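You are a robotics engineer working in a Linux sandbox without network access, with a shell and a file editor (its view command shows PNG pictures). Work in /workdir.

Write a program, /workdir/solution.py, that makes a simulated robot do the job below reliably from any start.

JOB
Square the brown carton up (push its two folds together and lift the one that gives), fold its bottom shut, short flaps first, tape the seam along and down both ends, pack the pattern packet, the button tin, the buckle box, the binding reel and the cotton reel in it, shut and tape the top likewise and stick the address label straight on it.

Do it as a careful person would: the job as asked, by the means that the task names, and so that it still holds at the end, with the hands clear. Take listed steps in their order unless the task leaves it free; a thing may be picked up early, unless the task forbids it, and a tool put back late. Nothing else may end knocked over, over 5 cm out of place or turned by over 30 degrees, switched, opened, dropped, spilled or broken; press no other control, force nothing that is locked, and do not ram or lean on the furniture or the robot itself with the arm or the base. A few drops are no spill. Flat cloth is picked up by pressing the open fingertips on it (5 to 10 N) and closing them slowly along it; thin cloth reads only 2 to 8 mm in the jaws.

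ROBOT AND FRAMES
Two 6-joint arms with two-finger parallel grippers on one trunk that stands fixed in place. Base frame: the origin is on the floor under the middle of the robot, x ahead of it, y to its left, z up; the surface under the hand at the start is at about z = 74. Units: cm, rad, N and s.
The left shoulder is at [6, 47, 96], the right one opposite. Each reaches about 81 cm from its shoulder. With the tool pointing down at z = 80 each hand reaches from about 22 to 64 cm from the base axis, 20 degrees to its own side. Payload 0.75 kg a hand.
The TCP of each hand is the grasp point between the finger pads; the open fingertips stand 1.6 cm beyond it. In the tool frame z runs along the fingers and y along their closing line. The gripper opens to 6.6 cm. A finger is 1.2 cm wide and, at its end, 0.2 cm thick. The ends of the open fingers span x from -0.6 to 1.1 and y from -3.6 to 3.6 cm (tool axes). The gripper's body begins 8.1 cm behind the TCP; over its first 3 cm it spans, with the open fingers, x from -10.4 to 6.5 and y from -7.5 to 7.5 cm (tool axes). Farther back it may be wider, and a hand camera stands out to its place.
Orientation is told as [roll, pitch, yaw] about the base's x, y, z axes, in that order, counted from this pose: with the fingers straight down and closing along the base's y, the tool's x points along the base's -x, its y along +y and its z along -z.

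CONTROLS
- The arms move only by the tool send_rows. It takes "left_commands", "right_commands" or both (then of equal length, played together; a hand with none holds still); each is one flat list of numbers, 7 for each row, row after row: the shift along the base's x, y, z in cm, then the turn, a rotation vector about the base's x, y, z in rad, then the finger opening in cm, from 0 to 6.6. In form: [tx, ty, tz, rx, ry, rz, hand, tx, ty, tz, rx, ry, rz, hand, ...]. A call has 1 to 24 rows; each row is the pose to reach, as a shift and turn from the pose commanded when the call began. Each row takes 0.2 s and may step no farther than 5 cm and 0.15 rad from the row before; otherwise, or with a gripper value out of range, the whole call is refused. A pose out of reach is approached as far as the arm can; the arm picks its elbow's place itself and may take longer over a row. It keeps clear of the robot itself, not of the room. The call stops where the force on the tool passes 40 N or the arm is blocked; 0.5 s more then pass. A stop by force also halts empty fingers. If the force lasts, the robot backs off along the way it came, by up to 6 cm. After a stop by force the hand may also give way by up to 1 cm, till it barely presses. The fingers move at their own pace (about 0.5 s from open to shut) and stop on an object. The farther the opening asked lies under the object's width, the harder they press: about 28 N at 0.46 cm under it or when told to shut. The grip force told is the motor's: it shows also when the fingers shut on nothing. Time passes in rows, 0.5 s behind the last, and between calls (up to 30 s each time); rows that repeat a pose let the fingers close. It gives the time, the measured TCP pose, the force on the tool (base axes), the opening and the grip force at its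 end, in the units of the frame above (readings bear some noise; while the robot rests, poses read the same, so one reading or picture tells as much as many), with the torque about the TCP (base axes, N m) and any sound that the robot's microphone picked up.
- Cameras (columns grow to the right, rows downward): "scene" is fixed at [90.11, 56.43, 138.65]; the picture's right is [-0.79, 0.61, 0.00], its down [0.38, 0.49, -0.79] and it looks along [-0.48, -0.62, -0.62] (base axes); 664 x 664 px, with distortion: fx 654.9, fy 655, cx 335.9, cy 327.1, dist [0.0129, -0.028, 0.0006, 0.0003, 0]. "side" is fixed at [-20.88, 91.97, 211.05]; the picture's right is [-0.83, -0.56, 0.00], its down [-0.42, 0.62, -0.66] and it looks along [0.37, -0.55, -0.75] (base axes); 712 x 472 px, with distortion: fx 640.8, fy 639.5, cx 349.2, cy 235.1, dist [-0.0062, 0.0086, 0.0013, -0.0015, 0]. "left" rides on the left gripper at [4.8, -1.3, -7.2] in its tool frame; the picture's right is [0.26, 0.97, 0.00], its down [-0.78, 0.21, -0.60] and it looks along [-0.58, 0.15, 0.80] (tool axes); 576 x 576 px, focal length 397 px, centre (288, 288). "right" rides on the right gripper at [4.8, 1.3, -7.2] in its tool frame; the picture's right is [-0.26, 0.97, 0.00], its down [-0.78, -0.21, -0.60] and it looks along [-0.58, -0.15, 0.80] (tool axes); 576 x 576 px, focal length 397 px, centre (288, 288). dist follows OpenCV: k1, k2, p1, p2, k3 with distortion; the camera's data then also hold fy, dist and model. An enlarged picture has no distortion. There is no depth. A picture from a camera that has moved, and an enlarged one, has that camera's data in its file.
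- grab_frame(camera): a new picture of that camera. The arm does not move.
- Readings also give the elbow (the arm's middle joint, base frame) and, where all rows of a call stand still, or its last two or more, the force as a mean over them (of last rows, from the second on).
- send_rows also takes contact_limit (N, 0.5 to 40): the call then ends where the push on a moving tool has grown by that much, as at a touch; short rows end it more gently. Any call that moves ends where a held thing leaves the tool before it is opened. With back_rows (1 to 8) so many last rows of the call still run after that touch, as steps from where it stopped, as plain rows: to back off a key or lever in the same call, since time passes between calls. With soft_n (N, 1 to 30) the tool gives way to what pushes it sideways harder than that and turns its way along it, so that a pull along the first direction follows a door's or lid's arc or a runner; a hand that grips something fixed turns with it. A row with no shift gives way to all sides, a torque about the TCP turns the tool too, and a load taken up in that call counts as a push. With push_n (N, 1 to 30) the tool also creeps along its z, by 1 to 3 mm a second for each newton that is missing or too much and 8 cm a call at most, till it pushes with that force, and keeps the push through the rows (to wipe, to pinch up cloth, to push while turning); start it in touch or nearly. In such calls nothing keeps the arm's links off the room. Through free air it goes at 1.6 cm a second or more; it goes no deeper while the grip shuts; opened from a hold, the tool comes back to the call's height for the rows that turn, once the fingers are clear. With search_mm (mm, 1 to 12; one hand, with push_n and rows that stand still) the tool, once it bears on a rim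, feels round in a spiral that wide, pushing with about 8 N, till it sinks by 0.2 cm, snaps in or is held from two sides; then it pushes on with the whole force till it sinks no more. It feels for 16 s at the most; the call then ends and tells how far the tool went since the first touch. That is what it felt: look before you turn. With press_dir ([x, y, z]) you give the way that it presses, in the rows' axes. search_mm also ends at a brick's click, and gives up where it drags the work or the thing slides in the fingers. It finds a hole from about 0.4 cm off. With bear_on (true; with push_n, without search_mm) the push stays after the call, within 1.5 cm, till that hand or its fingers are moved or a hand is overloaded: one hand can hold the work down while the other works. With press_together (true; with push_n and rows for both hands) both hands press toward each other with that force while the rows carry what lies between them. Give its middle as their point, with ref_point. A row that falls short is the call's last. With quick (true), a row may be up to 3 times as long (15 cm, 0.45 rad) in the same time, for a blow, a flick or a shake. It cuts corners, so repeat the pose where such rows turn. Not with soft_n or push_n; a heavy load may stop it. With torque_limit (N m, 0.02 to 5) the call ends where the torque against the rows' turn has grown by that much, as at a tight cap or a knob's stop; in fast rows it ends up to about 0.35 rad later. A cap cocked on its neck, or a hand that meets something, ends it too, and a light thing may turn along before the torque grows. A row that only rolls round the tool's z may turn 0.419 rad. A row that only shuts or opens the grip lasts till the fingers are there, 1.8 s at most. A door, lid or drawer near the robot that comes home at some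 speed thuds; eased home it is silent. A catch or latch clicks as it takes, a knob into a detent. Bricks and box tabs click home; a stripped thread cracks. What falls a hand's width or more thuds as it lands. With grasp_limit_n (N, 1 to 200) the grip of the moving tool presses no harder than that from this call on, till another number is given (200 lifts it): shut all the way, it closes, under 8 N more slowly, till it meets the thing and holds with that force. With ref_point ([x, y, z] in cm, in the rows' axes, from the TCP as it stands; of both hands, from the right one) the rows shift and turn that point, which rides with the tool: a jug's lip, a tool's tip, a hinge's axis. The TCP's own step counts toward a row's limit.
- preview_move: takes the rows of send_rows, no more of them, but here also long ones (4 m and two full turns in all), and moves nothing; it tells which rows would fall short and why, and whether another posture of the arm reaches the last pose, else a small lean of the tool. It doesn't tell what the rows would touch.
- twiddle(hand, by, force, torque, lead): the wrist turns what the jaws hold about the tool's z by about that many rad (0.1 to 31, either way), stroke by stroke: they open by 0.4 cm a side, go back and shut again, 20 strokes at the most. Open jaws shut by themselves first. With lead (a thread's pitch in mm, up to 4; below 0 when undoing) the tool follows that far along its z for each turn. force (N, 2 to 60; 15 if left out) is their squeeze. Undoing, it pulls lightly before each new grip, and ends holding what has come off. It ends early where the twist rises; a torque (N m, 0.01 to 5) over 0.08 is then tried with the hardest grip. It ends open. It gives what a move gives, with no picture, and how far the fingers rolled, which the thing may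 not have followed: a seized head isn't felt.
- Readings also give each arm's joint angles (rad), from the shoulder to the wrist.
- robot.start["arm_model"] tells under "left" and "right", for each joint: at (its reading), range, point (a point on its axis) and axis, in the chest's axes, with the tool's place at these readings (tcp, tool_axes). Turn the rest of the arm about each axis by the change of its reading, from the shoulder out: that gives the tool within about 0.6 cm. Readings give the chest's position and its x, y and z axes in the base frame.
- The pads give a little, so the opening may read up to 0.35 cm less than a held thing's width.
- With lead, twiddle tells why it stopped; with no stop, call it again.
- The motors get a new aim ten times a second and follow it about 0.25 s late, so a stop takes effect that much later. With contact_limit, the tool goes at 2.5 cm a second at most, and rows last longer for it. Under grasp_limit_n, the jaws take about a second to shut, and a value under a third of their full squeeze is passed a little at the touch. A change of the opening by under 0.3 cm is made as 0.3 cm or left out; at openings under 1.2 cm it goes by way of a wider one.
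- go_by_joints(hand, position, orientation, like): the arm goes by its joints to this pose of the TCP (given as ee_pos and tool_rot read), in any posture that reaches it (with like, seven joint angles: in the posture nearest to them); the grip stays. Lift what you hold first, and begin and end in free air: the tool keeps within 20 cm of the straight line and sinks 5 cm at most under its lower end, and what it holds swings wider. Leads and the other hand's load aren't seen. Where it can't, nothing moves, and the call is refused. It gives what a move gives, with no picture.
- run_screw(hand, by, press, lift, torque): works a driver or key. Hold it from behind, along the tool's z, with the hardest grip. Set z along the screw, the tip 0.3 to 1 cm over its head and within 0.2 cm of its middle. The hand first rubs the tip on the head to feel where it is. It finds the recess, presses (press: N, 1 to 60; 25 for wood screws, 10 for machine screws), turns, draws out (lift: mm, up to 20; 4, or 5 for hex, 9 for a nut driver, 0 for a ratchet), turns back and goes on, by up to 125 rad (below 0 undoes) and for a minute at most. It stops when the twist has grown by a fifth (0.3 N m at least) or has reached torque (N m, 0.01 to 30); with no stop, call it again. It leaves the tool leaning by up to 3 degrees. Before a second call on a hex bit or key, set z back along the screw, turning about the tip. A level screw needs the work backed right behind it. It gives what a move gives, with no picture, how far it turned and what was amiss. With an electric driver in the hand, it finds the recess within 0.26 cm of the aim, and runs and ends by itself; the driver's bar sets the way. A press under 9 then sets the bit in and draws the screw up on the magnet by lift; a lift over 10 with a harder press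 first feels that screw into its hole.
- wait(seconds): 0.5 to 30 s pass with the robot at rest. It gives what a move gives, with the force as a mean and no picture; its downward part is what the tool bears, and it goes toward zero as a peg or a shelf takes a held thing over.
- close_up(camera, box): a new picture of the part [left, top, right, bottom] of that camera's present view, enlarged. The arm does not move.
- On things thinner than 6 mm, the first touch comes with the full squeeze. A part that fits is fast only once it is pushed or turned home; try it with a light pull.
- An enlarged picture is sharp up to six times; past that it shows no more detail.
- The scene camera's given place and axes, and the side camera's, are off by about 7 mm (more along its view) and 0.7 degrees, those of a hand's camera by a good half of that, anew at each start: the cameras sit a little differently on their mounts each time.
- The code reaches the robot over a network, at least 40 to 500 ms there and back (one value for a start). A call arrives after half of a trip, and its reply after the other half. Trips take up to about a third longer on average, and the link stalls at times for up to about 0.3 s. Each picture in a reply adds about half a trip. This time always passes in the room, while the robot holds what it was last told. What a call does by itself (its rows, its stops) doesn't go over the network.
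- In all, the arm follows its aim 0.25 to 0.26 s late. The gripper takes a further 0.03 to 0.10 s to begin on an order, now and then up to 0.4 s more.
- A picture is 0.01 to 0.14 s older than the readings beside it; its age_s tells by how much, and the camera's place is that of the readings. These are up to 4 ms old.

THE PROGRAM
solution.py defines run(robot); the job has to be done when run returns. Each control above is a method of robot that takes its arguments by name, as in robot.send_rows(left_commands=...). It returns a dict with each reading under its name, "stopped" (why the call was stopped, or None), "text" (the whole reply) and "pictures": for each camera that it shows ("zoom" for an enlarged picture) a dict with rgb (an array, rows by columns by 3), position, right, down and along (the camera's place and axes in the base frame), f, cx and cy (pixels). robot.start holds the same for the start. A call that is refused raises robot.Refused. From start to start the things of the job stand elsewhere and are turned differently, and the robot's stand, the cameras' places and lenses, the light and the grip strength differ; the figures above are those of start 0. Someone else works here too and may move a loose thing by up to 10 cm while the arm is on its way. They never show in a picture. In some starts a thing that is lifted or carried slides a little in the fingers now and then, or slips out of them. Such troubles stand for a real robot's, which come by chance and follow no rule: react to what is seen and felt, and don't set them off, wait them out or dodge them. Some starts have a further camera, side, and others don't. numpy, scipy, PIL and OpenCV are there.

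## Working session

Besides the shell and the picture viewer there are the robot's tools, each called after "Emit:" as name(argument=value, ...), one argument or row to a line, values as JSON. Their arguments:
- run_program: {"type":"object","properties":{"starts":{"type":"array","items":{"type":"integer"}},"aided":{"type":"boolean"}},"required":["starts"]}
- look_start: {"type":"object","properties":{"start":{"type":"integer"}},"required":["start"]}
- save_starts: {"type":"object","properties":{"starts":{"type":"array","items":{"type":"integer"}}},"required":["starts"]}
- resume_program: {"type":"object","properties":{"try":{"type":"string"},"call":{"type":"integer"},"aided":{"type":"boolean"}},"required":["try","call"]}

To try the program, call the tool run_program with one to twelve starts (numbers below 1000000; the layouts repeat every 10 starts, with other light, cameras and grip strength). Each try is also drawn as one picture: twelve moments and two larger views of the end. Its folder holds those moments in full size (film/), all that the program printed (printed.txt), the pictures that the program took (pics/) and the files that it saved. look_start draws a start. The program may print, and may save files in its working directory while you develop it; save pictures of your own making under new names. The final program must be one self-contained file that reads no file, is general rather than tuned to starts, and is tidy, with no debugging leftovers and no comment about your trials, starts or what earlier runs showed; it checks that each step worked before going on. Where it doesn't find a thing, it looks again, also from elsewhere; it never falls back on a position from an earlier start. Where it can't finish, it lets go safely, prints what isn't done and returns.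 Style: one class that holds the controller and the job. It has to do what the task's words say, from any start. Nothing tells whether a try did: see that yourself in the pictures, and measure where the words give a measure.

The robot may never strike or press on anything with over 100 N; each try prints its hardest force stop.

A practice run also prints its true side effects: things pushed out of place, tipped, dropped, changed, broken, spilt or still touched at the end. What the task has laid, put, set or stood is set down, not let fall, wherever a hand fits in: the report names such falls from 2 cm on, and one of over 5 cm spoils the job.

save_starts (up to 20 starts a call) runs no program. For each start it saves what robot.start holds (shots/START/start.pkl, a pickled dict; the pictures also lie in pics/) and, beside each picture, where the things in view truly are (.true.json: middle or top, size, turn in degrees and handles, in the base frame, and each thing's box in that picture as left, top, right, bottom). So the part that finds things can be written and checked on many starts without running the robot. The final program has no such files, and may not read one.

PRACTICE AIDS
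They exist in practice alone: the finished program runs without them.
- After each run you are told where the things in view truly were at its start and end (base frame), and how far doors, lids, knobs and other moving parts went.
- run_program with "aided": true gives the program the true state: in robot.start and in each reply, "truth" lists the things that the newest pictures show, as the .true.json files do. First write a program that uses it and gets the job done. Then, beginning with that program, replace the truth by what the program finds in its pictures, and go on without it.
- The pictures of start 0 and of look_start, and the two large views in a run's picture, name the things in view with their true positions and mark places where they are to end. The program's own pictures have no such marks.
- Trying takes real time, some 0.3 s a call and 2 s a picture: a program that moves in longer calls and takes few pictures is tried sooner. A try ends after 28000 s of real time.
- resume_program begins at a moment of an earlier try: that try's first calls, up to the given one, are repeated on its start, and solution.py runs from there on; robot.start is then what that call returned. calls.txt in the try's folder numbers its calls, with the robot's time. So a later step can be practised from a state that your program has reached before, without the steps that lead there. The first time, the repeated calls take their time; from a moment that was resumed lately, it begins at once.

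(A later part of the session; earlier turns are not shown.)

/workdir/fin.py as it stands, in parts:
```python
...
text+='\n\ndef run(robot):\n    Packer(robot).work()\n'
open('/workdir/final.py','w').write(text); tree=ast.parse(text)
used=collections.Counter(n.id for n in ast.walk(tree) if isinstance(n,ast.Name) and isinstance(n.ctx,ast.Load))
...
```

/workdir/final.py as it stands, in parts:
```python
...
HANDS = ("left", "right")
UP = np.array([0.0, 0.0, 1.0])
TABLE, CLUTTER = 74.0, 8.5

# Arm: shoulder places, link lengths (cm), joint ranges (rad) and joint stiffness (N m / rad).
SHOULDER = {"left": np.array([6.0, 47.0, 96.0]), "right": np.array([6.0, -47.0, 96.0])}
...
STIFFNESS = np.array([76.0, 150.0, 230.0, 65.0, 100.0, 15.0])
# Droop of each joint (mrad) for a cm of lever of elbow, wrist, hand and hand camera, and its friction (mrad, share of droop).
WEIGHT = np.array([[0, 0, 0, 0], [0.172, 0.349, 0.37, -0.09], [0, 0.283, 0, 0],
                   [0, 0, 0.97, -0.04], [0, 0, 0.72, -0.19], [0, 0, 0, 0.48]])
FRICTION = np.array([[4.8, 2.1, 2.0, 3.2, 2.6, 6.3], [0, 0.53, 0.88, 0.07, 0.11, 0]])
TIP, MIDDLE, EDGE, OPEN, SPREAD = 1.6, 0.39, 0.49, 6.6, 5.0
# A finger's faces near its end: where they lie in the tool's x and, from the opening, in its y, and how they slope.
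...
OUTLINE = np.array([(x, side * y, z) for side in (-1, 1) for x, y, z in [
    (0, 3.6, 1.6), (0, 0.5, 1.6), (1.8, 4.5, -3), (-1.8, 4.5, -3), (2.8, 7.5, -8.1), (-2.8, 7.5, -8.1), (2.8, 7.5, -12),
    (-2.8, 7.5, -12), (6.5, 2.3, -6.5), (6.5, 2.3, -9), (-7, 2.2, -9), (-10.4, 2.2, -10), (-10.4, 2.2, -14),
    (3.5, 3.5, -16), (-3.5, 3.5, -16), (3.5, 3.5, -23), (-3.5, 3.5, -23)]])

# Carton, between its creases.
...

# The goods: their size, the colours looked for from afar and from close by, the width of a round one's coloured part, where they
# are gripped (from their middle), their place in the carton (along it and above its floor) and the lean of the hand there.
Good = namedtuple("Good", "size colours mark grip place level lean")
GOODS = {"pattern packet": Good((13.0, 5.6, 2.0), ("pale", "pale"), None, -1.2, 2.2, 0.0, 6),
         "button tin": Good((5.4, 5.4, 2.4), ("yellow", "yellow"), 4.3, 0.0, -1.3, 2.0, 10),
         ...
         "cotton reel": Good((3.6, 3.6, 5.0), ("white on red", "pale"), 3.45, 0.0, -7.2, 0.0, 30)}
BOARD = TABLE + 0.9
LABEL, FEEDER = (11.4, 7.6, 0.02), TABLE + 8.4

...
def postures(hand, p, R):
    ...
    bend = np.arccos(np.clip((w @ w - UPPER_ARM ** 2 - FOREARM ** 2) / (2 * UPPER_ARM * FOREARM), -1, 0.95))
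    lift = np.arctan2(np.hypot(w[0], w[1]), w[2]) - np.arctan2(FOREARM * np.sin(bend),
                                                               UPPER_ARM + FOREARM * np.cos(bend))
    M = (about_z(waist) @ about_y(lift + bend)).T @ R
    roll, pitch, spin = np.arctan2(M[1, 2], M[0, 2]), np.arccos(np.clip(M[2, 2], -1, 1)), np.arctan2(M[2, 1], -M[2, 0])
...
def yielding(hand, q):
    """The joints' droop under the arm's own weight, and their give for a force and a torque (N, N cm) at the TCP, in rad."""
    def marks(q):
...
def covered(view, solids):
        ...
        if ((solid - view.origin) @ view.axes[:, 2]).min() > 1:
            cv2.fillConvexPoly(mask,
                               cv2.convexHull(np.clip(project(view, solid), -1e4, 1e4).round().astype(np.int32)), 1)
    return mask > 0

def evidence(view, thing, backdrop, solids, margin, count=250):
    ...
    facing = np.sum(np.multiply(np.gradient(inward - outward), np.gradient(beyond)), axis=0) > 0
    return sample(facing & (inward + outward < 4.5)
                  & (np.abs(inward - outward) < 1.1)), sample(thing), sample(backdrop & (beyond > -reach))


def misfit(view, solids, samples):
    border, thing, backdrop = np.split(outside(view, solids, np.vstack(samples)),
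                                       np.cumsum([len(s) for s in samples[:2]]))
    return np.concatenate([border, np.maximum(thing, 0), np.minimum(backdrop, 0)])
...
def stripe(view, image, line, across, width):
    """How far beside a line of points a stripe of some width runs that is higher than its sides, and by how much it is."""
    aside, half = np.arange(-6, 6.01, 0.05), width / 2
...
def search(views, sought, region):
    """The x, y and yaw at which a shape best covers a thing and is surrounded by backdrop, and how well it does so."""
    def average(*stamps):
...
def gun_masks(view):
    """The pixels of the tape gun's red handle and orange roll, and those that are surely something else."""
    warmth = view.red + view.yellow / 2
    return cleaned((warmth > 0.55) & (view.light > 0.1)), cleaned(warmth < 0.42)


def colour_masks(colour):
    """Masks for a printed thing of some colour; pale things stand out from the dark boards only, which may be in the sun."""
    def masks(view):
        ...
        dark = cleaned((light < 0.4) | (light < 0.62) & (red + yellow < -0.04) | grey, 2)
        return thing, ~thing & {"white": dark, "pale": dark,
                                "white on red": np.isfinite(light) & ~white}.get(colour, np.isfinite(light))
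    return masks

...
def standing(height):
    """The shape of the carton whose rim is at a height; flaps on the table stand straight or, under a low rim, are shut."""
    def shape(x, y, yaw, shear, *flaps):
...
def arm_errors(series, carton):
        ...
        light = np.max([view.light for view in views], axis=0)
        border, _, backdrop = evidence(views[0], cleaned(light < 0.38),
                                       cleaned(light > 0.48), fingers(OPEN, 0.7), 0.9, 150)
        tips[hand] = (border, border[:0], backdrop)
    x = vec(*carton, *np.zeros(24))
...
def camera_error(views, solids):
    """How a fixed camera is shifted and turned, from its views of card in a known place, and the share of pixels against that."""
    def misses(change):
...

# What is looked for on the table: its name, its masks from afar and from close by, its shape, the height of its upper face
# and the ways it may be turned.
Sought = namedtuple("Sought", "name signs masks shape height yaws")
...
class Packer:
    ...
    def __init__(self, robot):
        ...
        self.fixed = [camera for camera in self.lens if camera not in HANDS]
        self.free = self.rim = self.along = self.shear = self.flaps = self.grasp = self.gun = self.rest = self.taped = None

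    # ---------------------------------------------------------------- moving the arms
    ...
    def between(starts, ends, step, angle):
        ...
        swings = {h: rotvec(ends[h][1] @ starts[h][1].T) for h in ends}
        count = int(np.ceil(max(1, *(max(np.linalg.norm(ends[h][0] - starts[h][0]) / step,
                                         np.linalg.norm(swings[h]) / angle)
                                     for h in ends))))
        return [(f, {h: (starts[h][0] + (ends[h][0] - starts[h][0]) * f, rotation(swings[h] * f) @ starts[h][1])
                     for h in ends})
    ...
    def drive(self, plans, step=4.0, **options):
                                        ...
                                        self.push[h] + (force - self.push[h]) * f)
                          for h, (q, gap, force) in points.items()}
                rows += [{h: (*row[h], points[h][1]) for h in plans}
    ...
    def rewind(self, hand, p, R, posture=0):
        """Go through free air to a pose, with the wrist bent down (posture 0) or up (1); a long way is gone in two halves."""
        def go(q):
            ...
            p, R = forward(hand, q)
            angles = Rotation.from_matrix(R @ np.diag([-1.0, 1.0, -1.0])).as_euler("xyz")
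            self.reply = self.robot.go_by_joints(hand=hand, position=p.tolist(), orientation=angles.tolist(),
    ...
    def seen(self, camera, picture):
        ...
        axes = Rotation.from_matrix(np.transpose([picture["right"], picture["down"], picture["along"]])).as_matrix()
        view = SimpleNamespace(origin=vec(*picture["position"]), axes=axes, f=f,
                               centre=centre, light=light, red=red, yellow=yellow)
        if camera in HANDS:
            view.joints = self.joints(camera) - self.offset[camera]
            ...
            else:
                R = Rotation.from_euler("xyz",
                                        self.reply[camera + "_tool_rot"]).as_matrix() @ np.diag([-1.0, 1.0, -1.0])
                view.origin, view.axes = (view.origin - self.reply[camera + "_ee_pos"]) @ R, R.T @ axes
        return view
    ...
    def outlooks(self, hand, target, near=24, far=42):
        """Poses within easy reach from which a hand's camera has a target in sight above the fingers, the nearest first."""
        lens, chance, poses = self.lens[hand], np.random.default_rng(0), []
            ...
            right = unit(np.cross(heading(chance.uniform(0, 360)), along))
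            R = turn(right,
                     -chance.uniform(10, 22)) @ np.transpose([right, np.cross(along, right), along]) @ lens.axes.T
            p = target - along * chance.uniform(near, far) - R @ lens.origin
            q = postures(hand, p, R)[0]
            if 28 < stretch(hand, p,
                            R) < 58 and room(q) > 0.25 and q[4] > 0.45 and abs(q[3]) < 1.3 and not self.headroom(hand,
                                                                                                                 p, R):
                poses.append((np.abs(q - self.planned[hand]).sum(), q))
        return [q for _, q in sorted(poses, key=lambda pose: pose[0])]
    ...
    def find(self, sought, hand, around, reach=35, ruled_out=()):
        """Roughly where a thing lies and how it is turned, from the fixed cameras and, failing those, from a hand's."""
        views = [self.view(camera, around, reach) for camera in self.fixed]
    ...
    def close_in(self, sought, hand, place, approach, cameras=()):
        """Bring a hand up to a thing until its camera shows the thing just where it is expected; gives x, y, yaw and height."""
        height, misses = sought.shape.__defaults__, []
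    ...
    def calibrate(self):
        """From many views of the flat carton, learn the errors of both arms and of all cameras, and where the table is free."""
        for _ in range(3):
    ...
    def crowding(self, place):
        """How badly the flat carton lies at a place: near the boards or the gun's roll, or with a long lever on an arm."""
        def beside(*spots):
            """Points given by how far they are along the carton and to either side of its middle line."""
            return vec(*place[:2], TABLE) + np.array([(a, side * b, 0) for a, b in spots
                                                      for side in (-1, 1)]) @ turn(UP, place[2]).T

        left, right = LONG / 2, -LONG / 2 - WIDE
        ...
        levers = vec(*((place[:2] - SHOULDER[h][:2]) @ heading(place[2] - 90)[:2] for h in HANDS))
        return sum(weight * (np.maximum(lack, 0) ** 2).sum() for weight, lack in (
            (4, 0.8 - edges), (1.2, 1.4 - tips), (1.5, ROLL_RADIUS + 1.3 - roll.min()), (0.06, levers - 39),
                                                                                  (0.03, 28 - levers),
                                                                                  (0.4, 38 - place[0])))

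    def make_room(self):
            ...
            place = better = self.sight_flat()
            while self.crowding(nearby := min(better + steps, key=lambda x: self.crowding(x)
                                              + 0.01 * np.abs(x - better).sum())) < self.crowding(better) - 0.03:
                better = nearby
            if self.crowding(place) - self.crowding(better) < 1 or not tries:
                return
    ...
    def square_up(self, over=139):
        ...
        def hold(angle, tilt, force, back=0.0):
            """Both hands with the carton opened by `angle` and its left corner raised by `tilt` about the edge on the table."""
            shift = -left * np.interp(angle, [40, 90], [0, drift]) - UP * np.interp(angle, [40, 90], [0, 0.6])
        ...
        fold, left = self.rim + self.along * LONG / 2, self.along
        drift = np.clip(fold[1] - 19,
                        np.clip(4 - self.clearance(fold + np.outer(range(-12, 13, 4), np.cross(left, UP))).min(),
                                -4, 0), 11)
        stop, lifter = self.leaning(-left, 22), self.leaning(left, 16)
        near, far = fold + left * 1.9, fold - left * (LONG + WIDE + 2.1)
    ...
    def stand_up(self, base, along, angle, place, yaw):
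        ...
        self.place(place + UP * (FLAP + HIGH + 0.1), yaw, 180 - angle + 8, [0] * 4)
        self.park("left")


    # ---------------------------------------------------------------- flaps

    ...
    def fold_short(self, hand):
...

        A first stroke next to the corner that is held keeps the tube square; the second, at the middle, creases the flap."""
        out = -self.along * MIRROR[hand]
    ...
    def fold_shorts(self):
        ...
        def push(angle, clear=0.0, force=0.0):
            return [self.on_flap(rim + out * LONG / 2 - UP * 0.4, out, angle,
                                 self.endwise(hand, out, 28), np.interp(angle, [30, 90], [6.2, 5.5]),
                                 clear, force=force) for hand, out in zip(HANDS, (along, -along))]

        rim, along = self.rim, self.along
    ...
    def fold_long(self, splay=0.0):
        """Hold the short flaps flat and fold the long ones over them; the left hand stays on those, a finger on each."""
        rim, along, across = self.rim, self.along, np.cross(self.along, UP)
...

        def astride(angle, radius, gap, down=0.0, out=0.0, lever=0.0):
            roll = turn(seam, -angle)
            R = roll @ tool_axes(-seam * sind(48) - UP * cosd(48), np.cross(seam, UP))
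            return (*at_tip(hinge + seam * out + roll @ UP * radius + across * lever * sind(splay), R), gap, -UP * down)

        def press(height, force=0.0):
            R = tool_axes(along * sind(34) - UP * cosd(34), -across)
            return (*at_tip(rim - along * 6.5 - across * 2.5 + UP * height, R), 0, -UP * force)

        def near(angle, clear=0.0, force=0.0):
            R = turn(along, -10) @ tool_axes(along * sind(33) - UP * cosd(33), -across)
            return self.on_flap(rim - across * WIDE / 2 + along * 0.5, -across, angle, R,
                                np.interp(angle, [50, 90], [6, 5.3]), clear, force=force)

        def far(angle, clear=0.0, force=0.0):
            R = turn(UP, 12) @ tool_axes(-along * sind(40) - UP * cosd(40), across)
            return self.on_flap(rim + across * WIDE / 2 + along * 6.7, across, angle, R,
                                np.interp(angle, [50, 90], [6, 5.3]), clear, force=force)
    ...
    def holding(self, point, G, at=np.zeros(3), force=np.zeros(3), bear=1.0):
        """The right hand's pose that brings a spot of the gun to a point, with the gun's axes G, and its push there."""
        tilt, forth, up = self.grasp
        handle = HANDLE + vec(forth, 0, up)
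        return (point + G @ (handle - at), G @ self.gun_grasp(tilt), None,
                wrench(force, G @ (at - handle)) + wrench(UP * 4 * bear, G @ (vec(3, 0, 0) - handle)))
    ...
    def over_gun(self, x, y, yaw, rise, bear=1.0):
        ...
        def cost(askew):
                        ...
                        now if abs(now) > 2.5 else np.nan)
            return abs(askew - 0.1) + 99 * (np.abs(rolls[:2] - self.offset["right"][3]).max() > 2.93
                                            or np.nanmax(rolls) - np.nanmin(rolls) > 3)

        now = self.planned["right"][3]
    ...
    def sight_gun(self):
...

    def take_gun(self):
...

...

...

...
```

```bash
cd /workdir && cp -r src old/src076pre && cat ed.py && cat > /tmp/e.py <<'EOF'
from ed import *
# head
sub('''# Droop of each joint (mrad) for a cm of lever of elbow, wrist, hand and hand camera, and its friction (mrad, share of droop).
WEIGHT = np.array([[0, 0, 0, 0], [0.172, 0.349, 0.37, -0.09], [0, 0.283, 0, 0],
                   [0, 0, 0.97, -0.04], [0, 0, 0.72, -0.19], [0, 0, 0, 0.48]])
FRICTION = np.array([[4.8, 2.1, 2.0, 3.2, 2.6, 6.3], [0, 0.53, 0.88, 0.07, 0.11, 0]])
TIP,''','''# Droop of each joint (mrad) for a cm of lever of elbow, wrist, hand and hand camera.
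WEIGHT = np.array([[0, 0, 0, 0], [0.172, 0.349, 0.37, -0.09], [0, 0.283, 0, 0],
                   [0, 0, 0.97, -0.04], [0, 0, 0.72, -0.19], [0, 0, 0, 0.48]])
# Friction of each joint: a fixed part (mrad), and a share of its droop.
FRICTION = np.array([[4.8, 2.1, 2.0, 3.2, 2.6, 6.3], [0, 0.53, 0.88, 0.07, 0.11, 0]])
# The fingertips: how far they are beyond the TCP, their middle and half width along the tool's x, and two openings.
TIP,''')
sub('''    (0, 3.6, 1.6), (0, 0.5, 1.6), (1.8, 4.5, -3), (-1.8, 4.5, -3), (2.8, 7.5, -8.1), (-2.8, 7.5, -8.1), (2.8, 7.5, -12),
    (-2.8, 7.5, -12), (6.5, 2.3, -6.5), (6.5, 2.3, -9), (-7, 2.2, -9), (-10.4, 2.2, -10), (-10.4, 2.2, -14),
''','''    (0, 3.6, 1.6), (0, 0.5, 1.6), (1.8, 4.5, -3), (-1.8, 4.5, -3),
    (2.8, 7.5, -8.1), (-2.8, 7.5, -8.1), (2.8, 7.5, -12), (-2.8, 7.5, -12),
    (6.5, 2.3, -6.5), (6.5, 2.3, -9), (-7, 2.2, -9), (-10.4, 2.2, -10), (-10.4, 2.2, -14),
''')
sub('''# The goods: their size, the colours looked for from afar and from close by, the width of a round one's coloured part, where they
# are gripped (from their middle), their place in the carton (along it and above its floor) and the lean of the hand there.
''','''# The goods: their size, the colours looked for from afar and from close by, the width of a round one's coloured part,
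# where they are gripped (from their middle), their place in the carton (along it and above its floor) and the lean of
# the hand there.
''')
sub('''TABLE, CLUTTER = 74.0, 8.5''','''# The table's height, and how high things stand on it.
TABLE, CLUTTER = 74.0, 8.5''')
sub('''BOARD = TABLE + 0.9
LABEL, FEEDER''','''# The boards that the goods lie on; the label's size, and its height on the feeder.
BOARD = TABLE + 0.9
LABEL, FEEDER''')
sub('''    lift = np.arctan2(np.hypot(w[0], w[1]), w[2]) - np.arctan2(FOREARM * np.sin(bend),
                                                               UPPER_ARM + FOREARM * np.cos(bend))
''','''    lift = (np.arctan2(np.hypot(w[0], w[1]), w[2])
            - np.arctan2(FOREARM * np.sin(bend), UPPER_ARM + FOREARM * np.cos(bend)))
''')
sub('''"""The joints' droop under the arm's own weight, and their give for a force and a torque (N, N cm) at the TCP, in rad."""''',
    '''"""The joints' droop under the arm's weight, and their give for a force and a torque (N, N cm) at the TCP."""''')
# sight
sub('''            cv2.fillConvexPoly(mask,
                               cv2.convexHull(np.clip(project(view, solid), -1e4, 1e4).round().astype(np.int32)), 1)
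''','''            corners = np.clip(project(view, solid), -1e4, 1e4).round().astype(np.int32)
            cv2.fillConvexPoly(mask, cv2.convexHull(corners), 1)
''')
sub('''    return sample(facing & (inward + outward < 4.5)
                  & (np.abs(inward - outward) < 1.1)), sample(thing), sample(backdrop & (beyond > -reach))
''','''    border = facing & (inward + outward < 4.5) & (np.abs(inward - outward) < 1.1)
    return sample(border), sample(thing), sample(backdrop & (beyond > -reach))
''')
sub('''def misfit(view, solids, samples):
''','''def misfit(view, solids, samples):
    """How far sample pixels are from where solids would have them, in cm."""
''')
sub('''"""How far beside a line of points a stripe of some width runs that is higher than its sides, and by how much it is."""''',
    '''"""How far beside a line of points a stripe of some width runs, and by how much it is higher than its sides."""''')
sub('''"""The x, y and yaw at which a shape best covers a thing and is surrounded by backdrop, and how well it does so."""''',
    '''"""The x, y and yaw at which a shape best covers a thing and has backdrop round it, and how well it does so."""''')
sub('''"""Masks for a printed thing of some colour; pale things stand out from the dark boards only, which may be in the sun."""''',
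    '''"""Masks for a printed thing of some colour; pale things stand out only from the dark boards, sunlit or not."""''')
sub('''        return thing, ~thing & {"white": dark, "pale": dark,
                                "white on red": np.isfinite(light) & ~white}.get(colour, np.isfinite(light))
''','''        backdrops = {"white": dark, "pale": dark, "white on red": np.isfinite(light) & ~white}
        return thing, ~thing & backdrops.get(colour, np.isfinite(light))
''')
sub('''"""The shape of the carton whose rim is at a height; flaps on the table stand straight or, under a low rim, are shut."""''',
    '''"""The shape of the carton with its rim at a height; its lower flaps are straight or, under a low rim, shut."""''')
sub('''        border, _, backdrop = evidence(views[0], cleaned(light < 0.38),
                                       cleaned(light > 0.48), fingers(OPEN, 0.7), 0.9, 150)
''','''        always_dark, once_bright = cleaned(light < 0.38), cleaned(light > 0.48)
        border, _, backdrop = evidence(views[0], always_dark, once_bright, fingers(OPEN, 0.7), 0.9, 150)
''')
sub('''"""How a fixed camera is shifted and turned, from its views of card in a known place, and the share of pixels against that."""''',
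    '''"""How a fixed camera is shifted and turned, from its views of card in a known place, and the doubt in that."""''')
sub('''# What is looked for on the table: its name, its masks from afar and from close by, its shape, the height of its upper face
# and the ways it may be turned.''','''# What is looked for on the table: its name, its masks from afar and from close by, its shape, the height of its upper
# face and the ways it may be turned.''')
# motion
sub('''        self.free = self.rim = self.along = self.shear = self.flaps = self.grasp = self.gun = self.rest = self.taped = None
''','''        self.free = self.rim = self.along = self.shear = self.flaps = None
        self.grasp = self.gun = self.rest = self.taped = None
''')
sub('''        count = int(np.ceil(max(1, *(max(np.linalg.norm(ends[h][0] - starts[h][0]) / step,
                                         np.linalg.norm(swings[h]) / angle)
                                     for h in ends))))
''','''        needs = [max(np.linalg.norm(ends[h][0] - starts[h][0]) / step, np.linalg.norm(swings[h]) / angle) for h in ends]
        count = int(np.ceil(max(1, *needs)))
''')
sub('''for h, (q, gap, force) in points.items()}''','''for h, (q, _, force) in points.items()}''')
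sub('''"""Go through free air to a pose, with the wrist bent down (posture 0) or up (1); a long way is gone in two halves."""''',
    '''"""Go through free air to a pose, with the wrist bent down (posture 0) or up (1); a long way in two halves."""''')
# look
sub('''        view = SimpleNamespace(origin=vec(*picture["position"]), axes=axes, f=f,
                               centre=centre, light=light, red=red, yellow=yellow)
''','''        view = SimpleNamespace(origin=vec(*picture["position"]), axes=axes, f=f, centre=centre,
                               light=light, red=red, yellow=yellow)
''')
sub('''                R = Rotation.from_euler("xyz",
                                        self.reply[camera + "_tool_rot"]).as_matrix() @ np.diag([-1.0, 1.0, -1.0])
''','''                R = Rotation.from_euler("xyz", self.reply[camera + "_tool_rot"]).as_matrix() @ DOWNWARD
''')
sub('''Rotation.from_matrix(R @ np.diag([-1.0, 1.0, -1.0]))''','''Rotation.from_matrix(R @ DOWNWARD)''')
sub('''UP = np.array([0.0, 0.0, 1.0])
''','''UP = np.array([0.0, 0.0, 1.0])
# The tool's axes where roll, pitch and yaw read zero.
DOWNWARD = np.diag([-1.0, 1.0, -1.0])
''')
sub('''"""Poses within easy reach from which a hand's camera has a target in sight above the fingers, the nearest first."""''',
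    '''"""Easy postures from which a hand's camera has a target in sight above the fingers, the nearest first."""''')
sub('''            R = turn(right,
                     -chance.uniform(10, 22)) @ np.transpose([right, np.cross(along, right), along]) @ lens.axes.T
''','''            camera = turn(right, -chance.uniform(10, 22)) @ np.transpose([right, np.cross(along, right), along])
            R = camera @ lens.axes.T
''')
sub('''            if 28 < stretch(hand, p,
                            R) < 58 and room(q) > 0.25 and q[4] > 0.45 and abs(q[3]) < 1.3 and not self.headroom(hand,
                                                                                                                 p, R):
''','''            easy = 28 < stretch(hand, p, R) < 58 and room(q) > 0.25 and q[4] > 0.45 and abs(q[3]) < 1.3
            if easy and not self.headroom(hand, p, R):
''')
sub('''"""Roughly where a thing lies and how it is turned, from the fixed cameras and, failing those, from a hand's."""''',
    '''"""Roughly where a thing lies and how it is turned, from the fixed cameras and, failing those, a hand's."""''')
sub('''"""Bring a hand up to a thing until its camera shows the thing just where it is expected; gives x, y, yaw and height."""''',
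    '''"""Bring a hand up to a thing until its camera shows it where it is expected; gives x, y, yaw and height."""''')
sub('''"""From many views of the flat carton, learn the errors of both arms and of all cameras, and where the table is free."""''',
    '''"""From many views of the flat carton, learn the errors of arms and cameras, and where the table is free."""''')
# square
sub('''"""How badly the flat carton lies at a place: near the boards or the gun's roll, or with a long lever on an arm."""''',
    '''"""How badly the flat carton lies at a place: near the boards or the gun's roll, or awkwardly for an arm."""''')
sub('''            return vec(*place[:2], TABLE) + np.array([(a, side * b, 0) for a, b in spots
                                                      for side in (-1, 1)]) @ turn(UP, place[2]).T
''','''            points = np.array([(a, side * b, 0) for a, b in spots for side in (-1, 1)])
            return vec(*place[:2], TABLE) + points @ turn(UP, place[2]).T
''')
sub('''        return sum(weight * (np.maximum(lack, 0) ** 2).sum() for weight, lack in (
            (4, 0.8 - edges), (1.2, 1.4 - tips), (1.5, ROLL_RADIUS + 1.3 - roll.min()), (0.06, levers - 39),
                                                                                  (0.03, 28 - levers),
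                                                                                  (0.4, 38 - place[0])))
''','''        lacks = [(4, 0.8 - edges), (1.2, 1.4 - tips), (1.5, ROLL_RADIUS + 1.3 - roll.min()),
                 (0.06, levers - 39), (0.03, 28 - levers), (0.4, 38 - place[0])]
        return sum(weight * (np.maximum(lack, 0) ** 2).sum() for weight, lack in lacks)
''')
sub('''            while self.crowding(nearby := min(better + steps, key=lambda x: self.crowding(x)
                                              + 0.01 * np.abs(x - better).sum())) < self.crowding(better) - 0.03:
                better = nearby
''','''            while True:
                nearby = min(better + steps, key=lambda x: self.crowding(x) + 0.01 * np.abs(x - better).sum())
                if self.crowding(nearby) >= self.crowding(better) - 0.03:
                    break
                better = nearby
''')
sub('''"""Both hands with the carton opened by `angle` and its left corner raised by `tilt` about the edge on the table."""''',
    '''"""Both hands, with the carton opened by `angle` and its left corner raised by `tilt`."""''')
sub('''        drift = np.clip(fold[1] - 19,
                        np.clip(4 - self.clearance(fold + np.outer(range(-12, 13, 4), np.cross(left, UP))).min(),
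                                -4, 0), 11)
''','''        spare = self.clearance(fold + np.outer(range(-12, 13, 4), np.cross(left, UP))).min()
        drift = np.clip(fold[1] - 19, np.clip(4 - spare, -4, 0), 11)
''')
sub('''        self.park("left")


    # ---''','''        self.park("left")

    # ---''') if False else None
# flaps
sub('''        A first stroke next to the corner that is held keeps the tube square; the second, at the middle, creases the flap."""''',
    '''        A first stroke next to the held corner keeps the tube square; the second, at the middle, creases the flap."""''')
sub('''            return [self.on_flap(rim + out * LONG / 2 - UP * 0.4, out, angle,
                                 self.endwise(hand, out, 28), np.interp(angle, [30, 90], [6.2, 5.5]),
                                 clear, force=force) for hand, out in zip(HANDS, (along, -along))]
''','''            return [self.on_flap(rim + out * LONG / 2 - UP * 0.4, out, angle, self.endwise(hand, out, 28),
                                 np.interp(angle, [30, 90], [6.2, 5.5]), clear, force=force)
                    for hand, out in zip(HANDS, (along, -along))]
''')
sub('''"""Hold the short flaps flat and fold the long ones over them; the left hand stays on those, a finger on each."""''',
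    '''"""Hold the short flaps flat and fold the long ones over them; the left hand stays, a finger on each."""''')
sub('''        def astride(angle, radius, gap, down=0.0, out=0.0, lever=0.0):
''','''        def astride(angle, radius, gap, down=0.0, out=0.0, lever=0.0):
            """The left hand with a finger on either side of the far long flap."""
''')
sub('''        def press(height, force=0.0):
''','''        def press(height, force=0.0):
            """The right hand over the short flap on its side."""
''')
sub('''        def near(angle, clear=0.0, force=0.0):
''','''        def near(angle, clear=0.0, force=0.0):
            """The right hand on the near long flap."""
''')
sub('''        def far(angle, clear=0.0, force=0.0):
''','''        def far(angle, clear=0.0, force=0.0):
            """The left hand on the far long flap."""
''')
# tape
sub('''"""The right hand's pose that brings a spot of the gun to a point, with the gun's axes G, and its push there."""''',
    '''"""The right hand's pose that brings a spot of the gun, whose axes are G, to a point, and its push there."""''')
sub('''            return abs(askew - 0.1) + 99 * (np.abs(rolls[:2] - self.offset["right"][3]).max() > 2.93
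                                            or np.nanmax(rolls) - np.nanmin(rolls) > 3)
''','''            beyond = np.abs(rolls[:2] - self.offset["right"][3]).max() > 2.93
            return abs(askew - 0.1) + 99 * (beyond or np.nanmax(rolls) - np.nanmin(rolls) > 3)
''')
sub('''        self.load["right"] = [(GUN_OUTLINE - HANDLE - vec(self.grasp[1], 0, self.grasp[2]))
                              @ self.gun_grasp(self.grasp[0])]
''','''        tilt, forth, up = self.grasp
        self.load["right"] = [(GUN_OUTLINE - HANDLE - vec(forth, 0, up)) @ self.gun_grasp(tilt)]
''')
sub('''    def take_gun(self):
''','''    def take_gun(self):
        """Take the tape gun by its handle and lift it."""
''')
sub('''"""Roll the tape up the right end, along the seam and down the left end, while the left hand holds the flaps down.''',
    '''"""Roll the tape up the right end, along the seam and down the left end; the left hand holds the flaps down.''')
sub('''"""The roller at the carton's outline, `a` along and `z` above the top's middle; the handle leans ahead by `lean`."""''',
    '''"""The roller on the carton, `a` along and `z` above the top's middle; the handle leans ahead by `lean`."""''')
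sub('''"""From the left hand, see how far the roller is beside the seam, bare or taped: the gun has turned so far in the jaws."""''',
    '''"""See from the left hand how far the roller is beside the seam; the gun has turned so far in the jaws."""''')
sub('''            warmth, line = view.red + view.yellow / 2, top + np.outer(np.linspace(3, 8, 12)
                                                                      + max((roller - top) @ way, -half), way)
''','''            warmth = view.red + view.yellow / 2
            line = top + np.outer(np.linspace(3, 8, 12) + max((roller - top) @ way, -half), way)
''')
sub('''"""Press the roller on at one spot and roll it to the others; again and harder, until tape is heard to pay out."""''',
    '''"""Press the roller on at one spot and roll it to the others; again and harder until tape is heard."""''')
sub('''            if unit(view.origin
                    - spot) @ normal < 0.2 or (pixels < 0).any() or (pixels >= view.light.shape[::-1]).any():
''','''            in_picture = (pixels >= 0).all() and (pixels < view.light.shape[::-1]).all()
            if unit(view.origin - spot) @ normal < 0.2 or not in_picture:
''')
# pack
sub('''                hands.append(self.on_flap(rim + out * WIDE / 2 + own / 2 + UP * rise,
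                                          -out, angle, R, 5.3, clear, force=force))
''','''                hinge = rim + out * WIDE / 2 + own / 2 + UP * rise
                hands.append(self.on_flap(hinge, -out, angle, R, 5.3, clear, force=force))
''')
sub('''"""Take one of the goods from above and set it down at its place in the carton; False if it doesn't get there."""''',
    '''"""Take one of the goods from above and set it down in the carton; False if it doesn't get to its place."""''')
sub('''                p, R = at_tip(tips, turn(np.cross(UP, self.along), aside)
                              @ turn(np.cross(tips - SHOULDER["left"], UP), lean) @ R)
''','''                tilt = turn(np.cross(UP, self.along), aside) @ turn(np.cross(tips - SHOULDER["left"], UP), lean)
                p, R = at_tip(tips, tilt @ R)
''')
sub('''                close = sum(cost
                            for margin, cost in ((4, 2), (2.5, 5), (1.5, 12)) if self.headroom("left", p, R, margin, 0))
                awkward = np.abs(q - easy).sum() + 3 * max(stretch("left", p, R) - 55,
                                                           0) + 20 * max(0.45 - q[4], 0.2 - room(q), 0)
''','''                close = sum(cost for margin, cost in ((4, 2), (2.5, 5), (1.5, 12))
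                            if self.headroom("left", p, R, margin, 0))
                awkward = (np.abs(q - easy).sum() + 3 * max(stretch("left", p, R) - 55, 0)
                           + 20 * max(0.45 - q[4], 0.2 - room(q), 0))
''')
sub('''        others = overhead(view, np.any([colour_masks(colour)(view)[0]
                                        for colour in ("pale", "yellow", "green", "blue")], axis=0), BOARD + 2.2) > 0.5
''','''        coloured = np.any([colour_masks(colour)(view)[0] for colour in ("pale", "yellow", "green", "blue")], axis=0)
        others = overhead(view, coloured, BOARD + 2.2) > 0.5
''')
sub('''        if self.swing(left=(p + UP * 8, R)) and self.move(2.5, left=(p + UP * 3,
                                                                     R)) and np.linalg.norm(self.lag("left")) < 1.6:
''','''        above = self.swing(left=(p + UP * 8, R)) and self.move(2.5, left=(p + UP * 3, R))
        if above and np.linalg.norm(self.lag("left")) < 1.6:
''')
sub('''    def shut_top(self):
''','''    def shut_top(self):
        """Fold in the short flaps of the packed carton, turn it for the tape gun and fold the long ones."""
''')
sub('''    def pack(self):
''','''    def pack(self):
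        """Put all the goods in; one that slips out on the way is looked for anew."""
''')
# label
sub('''"""The right hand's pose, a little askew, with the near end of a label between its fingers; `way` runs along the label."""''',
    '''"""The right hand, a little askew, with a label's near end between its fingers; `way` runs along the label."""''')
sub('''            view, far_half = self.view("right"), centre + way * np.linspace(1, 4.5, 8)[:, None,
                                                                                       None] + np.outer(range(-2, 3),
                                                                                                        np.cross(UP,
                                                                                                                 way))
''','''            view, across = self.view("right"), np.outer(range(-2, 3), np.cross(UP, way))
            far_half = centre + way * np.linspace(1, 4.5, 8)[:, None, None] + across
''')
sub('''"""Lay the label on the top beside the seam, hold it down while the right hand lets go of it, and press it on."""''',
    '''"""Lay the label on the top beside the seam, hold it down while the right hand lets go, and press it on."""''')
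sub('''            return against < 0.25 and length > 15 and np.linalg.norm(x[:2]
                                                                     - centre[:2]) < 3 and abs(x[2] - azimuth(way)) < 6
''','''            seen = against < 0.25 and length > 15
            return seen and np.linalg.norm(x[:2] - centre[:2]) < 3 and abs(x[2] - azimuth(way)) < 6
''')
sub('''        return [("find the carton", self.calibrate), ("square the carton up", self.square),
                ("fold the bottom shut", self.fold_bottom),
                ("tape the bottom", self.tape), ("turn the carton over", self.turn_over), ("pack the goods", self.pack),
                ("shut the top", self.shut_top), ("tape the top", self.tape), ("stick the label on", self.label)]
''','''        return [("find the carton", self.calibrate),
                ("square the carton up", self.square),
                ("fold the bottom shut", self.fold_bottom),
                ("tape the bottom", self.tape),
                ("turn the carton over", self.turn_over),
                ("pack the goods", self.pack),
                ("shut the top", self.shut_top),
                ("tape the top", self.tape),
                ("stick the label on", self.label)]
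''')
EOF
export PYTHONPATH=/workdir:$PYTHONPATH; python3 /tmp/e.py; python3 fin.py; awk 'length>120{print FNR": "$0}' final.py; grep -n -B2 -A1 '^$' final.py | grep -c . ; python3 - <<'EOF'
import re
t=open('/workdir/final.py').read()
for m in re.finditer(r'\n\n\n    ',t): print(t[:m.start()].count('\n'),repr(t[m.start()-30:m.end()+40]))
EOF
```

```text
import glob
def sub(a,b,f=None):
    fs=[g for g in ([f] if f else sorted(glob.glob('/workdir/src/*.py'))) if a in open(g).read()]
    assert len(fs)==1 and open(fs[0]).read().count(a)==1,(fs,[open(g).read().count(a) for g in fs],a)
    s=open(fs[0]).read(); open(fs[0],'w').write(s.replace(a,b))
def redo(name,text,f=None):
    """replace a whole method or function"""
    import re
    for g in ([f] if f else sorted(glob.glob('/workdir/src/[0-8]*.py'))):
        s=open(g).read(); m=re.search(r'^(    @staticmethod\n)?( *)def %s\(.*\n((\2 .*)?\n)*'%name,s,re.M) if name else None
        if m and len(m.group(2))<=4:
            old=m.group(0); tail=old[len(old.rstrip('\n')):]
            open(g,'w').write(s[:m.start()]+(text.strip('\n')+tail if text.strip() else '')+s[m.end():]); return
    raise KeyError(name)
1811 lines; 0 over 120
977
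1098 '* 4)\n        self.park("left")\n\n\n    # --------------------------------------'
```

```bash
cd /workdir && python3 - <<'EOF'
for f in ['src/30_square.py']:
    s=open(f).read(); open(f,'w').write(s.rstrip('\n')+'\n')
EOF
head -c 100 src/40_turn.py | od -c | head -3; python3 fin.py; python3 - <<'EOF'
import ast,re,difflib
t=open('/workdir/final.py').read()
for m in re.finditer(r'\n\n\n    ',t): print(t[:m.start()].count('\n'),repr(t[m.start()-30:m.end()+40]))
def norm(p):
    tr=ast.parse(open(p).read())
    for n in ast.walk(tr):
        if isinstance(n,(ast.FunctionDef,ast.ClassDef,ast.Module)) and ast.get_docstring(n): n.body=n.body[1:]
    return ast.unparse(tr).splitlines()
for l in difflib.unified_diff(norm('/tmp/final_before.py'),norm('/workdir/final.py'),n=0,lineterm=''):
    if not l.startswith('@@'): print(l[:260])
EOF
./mk.sh; cat dry.py | head -50; timeout 500 python3 dry.py q 0 3 5 | tail -n 30
```

```text
0000000  \n                   #       -   -   -   -   -   -   -   -   -
0000020   -   -   -   -   -   -   -   -   -   -   -   -   -   -   -   -
*
1810 lines; 0 over 120
--- 
+++ 
+DOWNWARD = np.diag([-1.0, 1.0, -1.0])
-            cv2.fillConvexPoly(mask, cv2.convexHull(np.clip(project(view, solid), -10000.0, 10000.0).round().astype(np.int32)), 1)
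+            corners = np.clip(project(view, solid), -10000.0, 10000.0).round().astype(np.int32)
+            cv2.fillConvexPoly(mask, cv2.convexHull(corners), 1)
-    return (sample(facing & (inward + outward < 4.5) & (np.abs(inward - outward) < 1.1)), sample(thing), sample(backdrop & (beyond > -reach)))
+    border = facing & (inward + outward < 4.5) & (np.abs(inward - outward) < 1.1)
+    return (sample(border), sample(thing), sample(backdrop & (beyond > -reach)))
-        return (thing, ~thing & {'white': dark, 'pale': dark, 'white on red': np.isfinite(light) & ~white}.get(colour, np.isfinite(light)))
+        backdrops = {'white': dark, 'pale': dark, 'white on red': np.isfinite(light) & ~white}
+        return (thing, ~thing & backdrops.get(colour, np.isfinite(light)))
-        border, _, backdrop = evidence(views[0], cleaned(light < 0.38), cleaned(light > 0.48), fingers(OPEN, 0.7), 0.9, 150)
+        always_dark, once_bright = (cleaned(light < 0.38), cleaned(light > 0.48))
+        border, _, backdrop = evidence(views[0], always_dark, once_bright, fingers(OPEN, 0.7), 0.9, 150)
-        self.free = self.rim = self.along = self.shear = self.flaps = self.grasp = self.gun = self.rest = self.taped = None
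+        self.free = self.rim = self.along = self.shear = self.flaps = None
+        self.grasp = self.gun = self.rest = self.taped = None
-        count = int(np.ceil(max(1, *(max(np.linalg.norm(ends[h][0] - starts[h][0]) / step, np.linalg.norm(swings[h]) / angle) for h in ends))))
+        needs = [max(np.linalg.norm(ends[h][0] - starts[h][0]) / step, np.linalg.norm(swings[h]) / angle) for h in ends]
+        count = int(np.ceil(max(1, *needs)))
-                orders = {h: self.order(h, nearest_posture(h, *poses[h], begin[h] + (q - begin[h]) * f), self.push[h] + (force - self.push[h]) * f) for h, (q, gap, force) in points.items()}
+                orders = {h: self.order(h, nearest_posture(h, *poses[h], begin[h] + (q - begin[h]) * f), self.push[h] + (force - self.push[h]) * f) for h, (q, _, force) in points.items()}
-            angles = Rotation.from_matrix(R @ np.diag([-1.0, 1.0, -1.0])).as_euler('xyz')
+            angles = Rotation.from_matrix(R @ DOWNWARD).as_euler('xyz')
-                R = Rotation.from_euler('xyz', self.reply[camera + '_tool_rot']).as_matrix() @ np.diag([-1.0, 1.0, -1.0])
+                R = Rotation.from_euler('xyz', self.reply[camera + '_tool_rot']).as_matrix() @ DOWNWARD
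-            R = turn(right, -chance.uniform(10, 22)) @ np.transpose([right, np.cross(along, right), along]) @ lens.axes.T
+            camera = turn(right, -chance.uniform(10, 22)) @ np.transpose([right, np.cross(along, right), along])
+            R = camera @ lens.axes.T
-            if 28 < stretch(hand, p, R) < 58 and room(q) > 0.25 and (q[4] > 0.45) and (abs(q[3]) < 1.3) and (not self.headroom(hand, p, R)):
+            easy = 28 < stretch(hand, p, R) < 58 and room(q) > 0.25 and (q[4] > 0.45) and (abs(q[3]) < 1.3)
+            if easy and (not self.headroom(hand, p, R)):
-            return vec(*place[:2], TABLE) + np.array([(a, side * b, 0) for a, b in spots for side in (-1, 1)]) @ turn(UP, place[2]).T
+            points = np.array([(a, side * b, 0) for a, b in spots for side in (-1, 1)])
+            return vec(*place[:2], TABLE) + points @ turn(UP, place[2]).T
-        return sum((weight * (np.maximum(lack, 0) ** 2).sum() for weight, lack in ((4, 0.8 - edges), (1.2, 1.4 - tips), (1.5, ROLL_RADIUS + 1.3 - roll.min()), (0.06, levers - 39), (0.03, 28 - levers), (0.4, 38 - place[0]))))
+        lacks = [(4, 0.8 - edges), (1.2, 1.4 - tips), (1.5, ROLL_RADIUS + 1.3 - roll.min()), (0.06, levers - 39), (0.03, 28 - levers), (0.4, 38 - place[0])]
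+        return sum((weight * (np.maximum(lack, 0) ** 2).sum() for weight, lack in lacks))
-            while self.crowding((nearby := min(better + steps, key=lambda x: self.crowding(x) + 0.01 * np.abs(x - better).sum()))) < self.crowding(better) - 0.03:
+            while True:
+                nearby = min(better + steps, key=lambda x: self.crowding(x) + 0.01 * np.abs(x - better).sum())
+                if self.crowding(nearby) >= self.crowding(better) - 0.03:
+                    break
-        drift = np.clip(fold[1] - 19, np.clip(4 - self.clearance(fold + np.outer(range(-12, 13, 4), np.cross(left, UP))).min(), -4, 0), 11)
+        spare = self.clearance(fold + np.outer(range(-12, 13, 4), np.cross(left, UP))).min()
+        drift = np.clip(fold[1] - 19, np.clip(4 - spare, -4, 0), 11)
-            return abs(askew - 0.1) + 99 * (np.abs(rolls[:2] - self.offset['right'][3]).max() > 2.93 or np.nanmax(rolls) - np.nanmin(rolls) > 3)
+            beyond = np.abs(rolls[:2] - self.offset['right'][3]).max() > 2.93
+            return abs(askew - 0.1) + 99 * (beyond or np.nanmax(rolls) - np.nanmin(rolls) > 3)
-        self.load['right'] = [(GUN_OUTLINE - HANDLE - vec(self.grasp[1], 0, self.grasp[2])) @ self.gun_grasp(self.grasp[0])]
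+        tilt, forth, up = self.grasp
+        self.load['right'] = [(GUN_OUTLINE - HANDLE - vec(forth, 0, up)) @ self.gun_grasp(tilt)]
-            warmth, line = (view.red + view.yellow / 2, top + np.outer(np.linspace(3, 8, 12) + max((roller - top) @ way, -half), way))
+            warmth = view.red + view.yellow / 2
+            line = top + np.outer(np.linspace(3, 8, 12) + max((roller - top) @ way, -half), way)
-            if unit(view.origin - spot) @ normal < 0.2 or (pixels < 0).any() or (pixels >= view.light.shape[::-1]).any():
+            in_picture = (pixels >= 0).all() and (pixels < view.light.shape[::-1]).all()
+            if unit(view.origin - spot) @ normal < 0.2 or not in_picture:
-                hands.append(self.on_flap(rim + out * WIDE / 2 + own / 2 + UP * rise, -out, angle, R, 5.3, clear, force=force))
+                hinge = rim + out * WIDE / 2 + own / 2 + UP * rise
+                hands.append(self.on_flap(hinge, -out, angle, R, 5.3, clear, force=force))
-                p, R = at_tip(tips, turn(np.cross(UP, self.along), aside) @ turn(np.cross(tips - SHOULDER['left'], UP), lean) @ R)
+                tilt = turn(np.cross(UP, self.along), aside) @ turn(np.cross(tips - SHOULDER['left'], UP), lean)
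+                p, R = at_tip(tips, tilt @ R)
-        others = overhead(view, np.any([colour_masks(colour)(view)[0] for colour in ('pale', 'yellow', 'green', 'blue')], axis=0), BOARD + 2.2) > 0.5
+        coloured = np.any([colour_masks(colour)(view)[0] for colour in ('pale', 'yellow', 'green', 'blue')], axis=0)
+        others = overhead(view, coloured, BOARD + 2.2) > 0.5
-        if self.swing(left=(p + UP * 8, R)) and self.move(2.5, left=(p + UP * 3, R)) and (np.linalg.norm(self.lag('left')) < 1.6):
+        above = self.swing(left=(p + UP * 8, R)) and self.move(2.5, left=(p + UP * 3, R))
+        if above and np.linalg.norm(self.lag('left')) < 1.6:
-            view, far_half = (self.view('right'), centre + way * np.linspace(1, 4.5, 8)[:, None, None] + np.outer(range(-2, 3), np.cross(UP, way)))
+            view, across = (self.view('right'), np.outer(range(-2, 3), np.cross(UP, way)))
+            far_half = centre + way * np.linspace(1, 4.5, 8)[:, None, None] + across
-            return against < 0.25 and length > 15 and (np.linalg.norm(x[:2] - centre[:2]) < 3) and (abs(x[2] - azimuth(way)) < 6)
+            seen = against < 0.25 and length > 15
+            return seen and np.linalg.norm(x[:2] - centre[:2]) < 3 and (abs(x[2] - azimuth(way)) < 6)
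# python3 dry.py [starts] [v]erbose [r]ender [q]uiet about hands
import pickle,glob,solution as m,fake,sys,numpy as np
from vis import flat_from_truth
from solution import vec,heading,azimuth,UP,turn,block,disc
m.DRY=True; P=m.Packer; O=dict(P.__dict__); R='r' in sys.argv; CARD=(150,122,90)
def install(S,f):
    c,al,T=flat_from_truth(S%10); w=c+al*7.5; L=T['address label']
    gun=vec(*(vec(*L['centre'])+m.turn(UP,L['yaw']+91)@vec(-2.7,13,0))[:2],L['yaw']+100); P.T=T
    f.things={'carton':[(p,CARD) for p in m.lying(w[0],w[1],azimuth(al))],'gun':list(zip(m.resting_gun(*gun),[(160,108,55),(165,65,60)]))}
    f.things['board']=[(block(vec(*T['button tin']['centre'][:2],74.45),np.eye(3),(34,34,0.9)),(78,82,87))] if 0 else []
    def locate(s,shape,g,*a,**k):
        f.things['carton']=[(p,CARD) for p in shape(*g[0])]; return O['locate'](s,shape,g,*a,**k) if R else vec(*g[0])
    P.locate=locate
    if not R:
        def calibrate(s): s.park(*m.HANDS); s.rim=vec(w[0],w[1],74); s.along=al; s.free=pickle.load(open(sorted(glob.glob(f'runs/067_start12{S%10}/state_*'))[1],'rb'))['free']
        P.calibrate=calibrate
    try: import drymore; drymore.install(m,f,T,gun,O,R)
    except ImportError: pass
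for S in [int(a) for a in sys.argv[1:] if a.isdigit()] or range(10):
    print('start',S); f=fake.Fake(S,m,'v' in sys.argv); install(S,f); f.near=1.5 if 'q' in sys.argv else 4.5
    m.run(f)
    print('  calls',f.n,'time',round(f.t),*[l for l in open('log.txt') if 'TROUBLE' in l][-1:])
start 0
  call 60 fold_long:1258  HANDS 1.4 apart
  calls 139 time 292 TROUBLE turn the carton over RuntimeError('the carton has slipped from between the hands') ['turn_over:1590']

start 3
  calls 144 time 304 TROUBLE turn the carton over RuntimeError('the carton has slipped from between the hands') ['turn_over:1590']

start 5
  call 25 fold_short:1149  HANDS 1.5 apart
  calls 139 time 292 TROUBLE turn the carton over RuntimeError('the carton has slipped from between the hands') ['turn_over:1590']
```

```bash
cd /workdir && sed -i 's/self.tips("right")) > 3:/self.tips("right")) > 30:/' solution.py && timeout 550 python3 dry.py q 0 3 5 | tail -n 30; ls runs | tail -n 3; ls runs/075_start202 | head -n 30; grep -n "low\|hug\|down" runs/075_start202/log.txt | head
```

```text
start 0
  call 60 fold_long:1258  HANDS 1.4 apart
  call 139 spread:1616  HANDS 1.4 apart
  call 310 label:1794  r: w48.6 room0.36 q4 0.45 jump0.50 q=[1.39, 0.59, 1.48, 1.99, -1.47, 0.64]
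  call 314 label:1798  HANDS 0.7 apart
  call 315 label:1800  HANDS 0.2 apart
  calls 330 time 687
start 3
  call 144 spread:1616  HANDS 1.5 apart
  call 149 approach:1653  l: w59.9 room0.28 q4 1.28 jump0.18 q=[0.19, 0.94, 0.68, 0.13, 1.28, -2.11]
  call 150 put_in:1672  l: w59.9 room0.23 q4 1.24 jump0.08 q=[0.26, 0.99, 0.66, 0.11, 1.24, -2.04]
  call 312 label:1794  r: w48.6 room0.36 q4 0.45 jump0.57 q=[1.39, 0.59, 1.48, 1.99, -1.47, 0.64]
  call 316 label:1798  HANDS 0.7 apart
  call 317 label:1800  HANDS 0.2 apart
  calls 332 time 708
start 5
  call 25 fold_short:1149  HANDS 1.5 apart
  call 139 spread:1616  HANDS 1.5 apart
  call 310 label:1794  r: w48.7 room0.36 q4 0.46 jump0.46 q=[1.39, 0.6, 1.47, 1.99, -1.47, 0.64]
  call 314 label:1798  HANDS 0.7 apart
  call 315 label:1800  HANDS 0.3 apart
  calls 330 time 689
075_start210
075_start211
075_start220
calls.txt
film
film.png
fit_0047.jpg
fit_0054.jpg
fit_0057.jpg
fit_0078.jpg
fit_0089.jpg
fit_0094.jpg
fit_0114.jpg
fit_0118.jpg
fit_0123.jpg
fit_0142.jpg
fit_0147.jpg
fit_0155.jpg
fit_0172.jpg
fit_0176.jpg
fit_0180.jpg
fit_0186.jpg
fit_0191.jpg
fit_0231.jpg
fit_0241.jpg
fit_0271.jpg
fit_0280.jpg
fit_0284.jpg
fit_0289.jpg
fit_0302.jpg
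fit_0306.jpg
fit_0311.jpg
fit_0325.jpg
89:#235 gun down le[ 0.1 -0.2  0.8]F[ 3 -1  2] re[ 0.4 -0.2  0.3]F[-6 -4 15] th=87 B[f90 r90] C[39.4 -6.3 86.6] y149
95:#257 hug le[ 0.1 -0.4  0. ]F[-12  20   5] re[-0.2  0.  -0.1]F[14 -9 -2] th=87 B[l90 r90] C[37.6 -6.8 86.5] y153
97:#263 low le[ 0.1  0.  -0.1]F[-4  6  3] re[-0.5  0.3 -0.2]F[ -5 -14   0] th=87 B[l90 r90] C[38.9 -0.8 80.7] y85
98:#266 down le[ 0.2 -0.2 -0.2]F[ 0  0 -5] re[-0.2 -0.  -0.3]F[-1  0 -5] th=87 C[39.3 -1.  79.2] y85
193:#500 gun down le[-0.4 -0.4 -0. ]F[3 0 2] re[ 0.4 -0.2  0.3]F[-6 -5 16] th=89 B[b90] T[b90 r90] C[39.6 -6.2 79.2] y149
```

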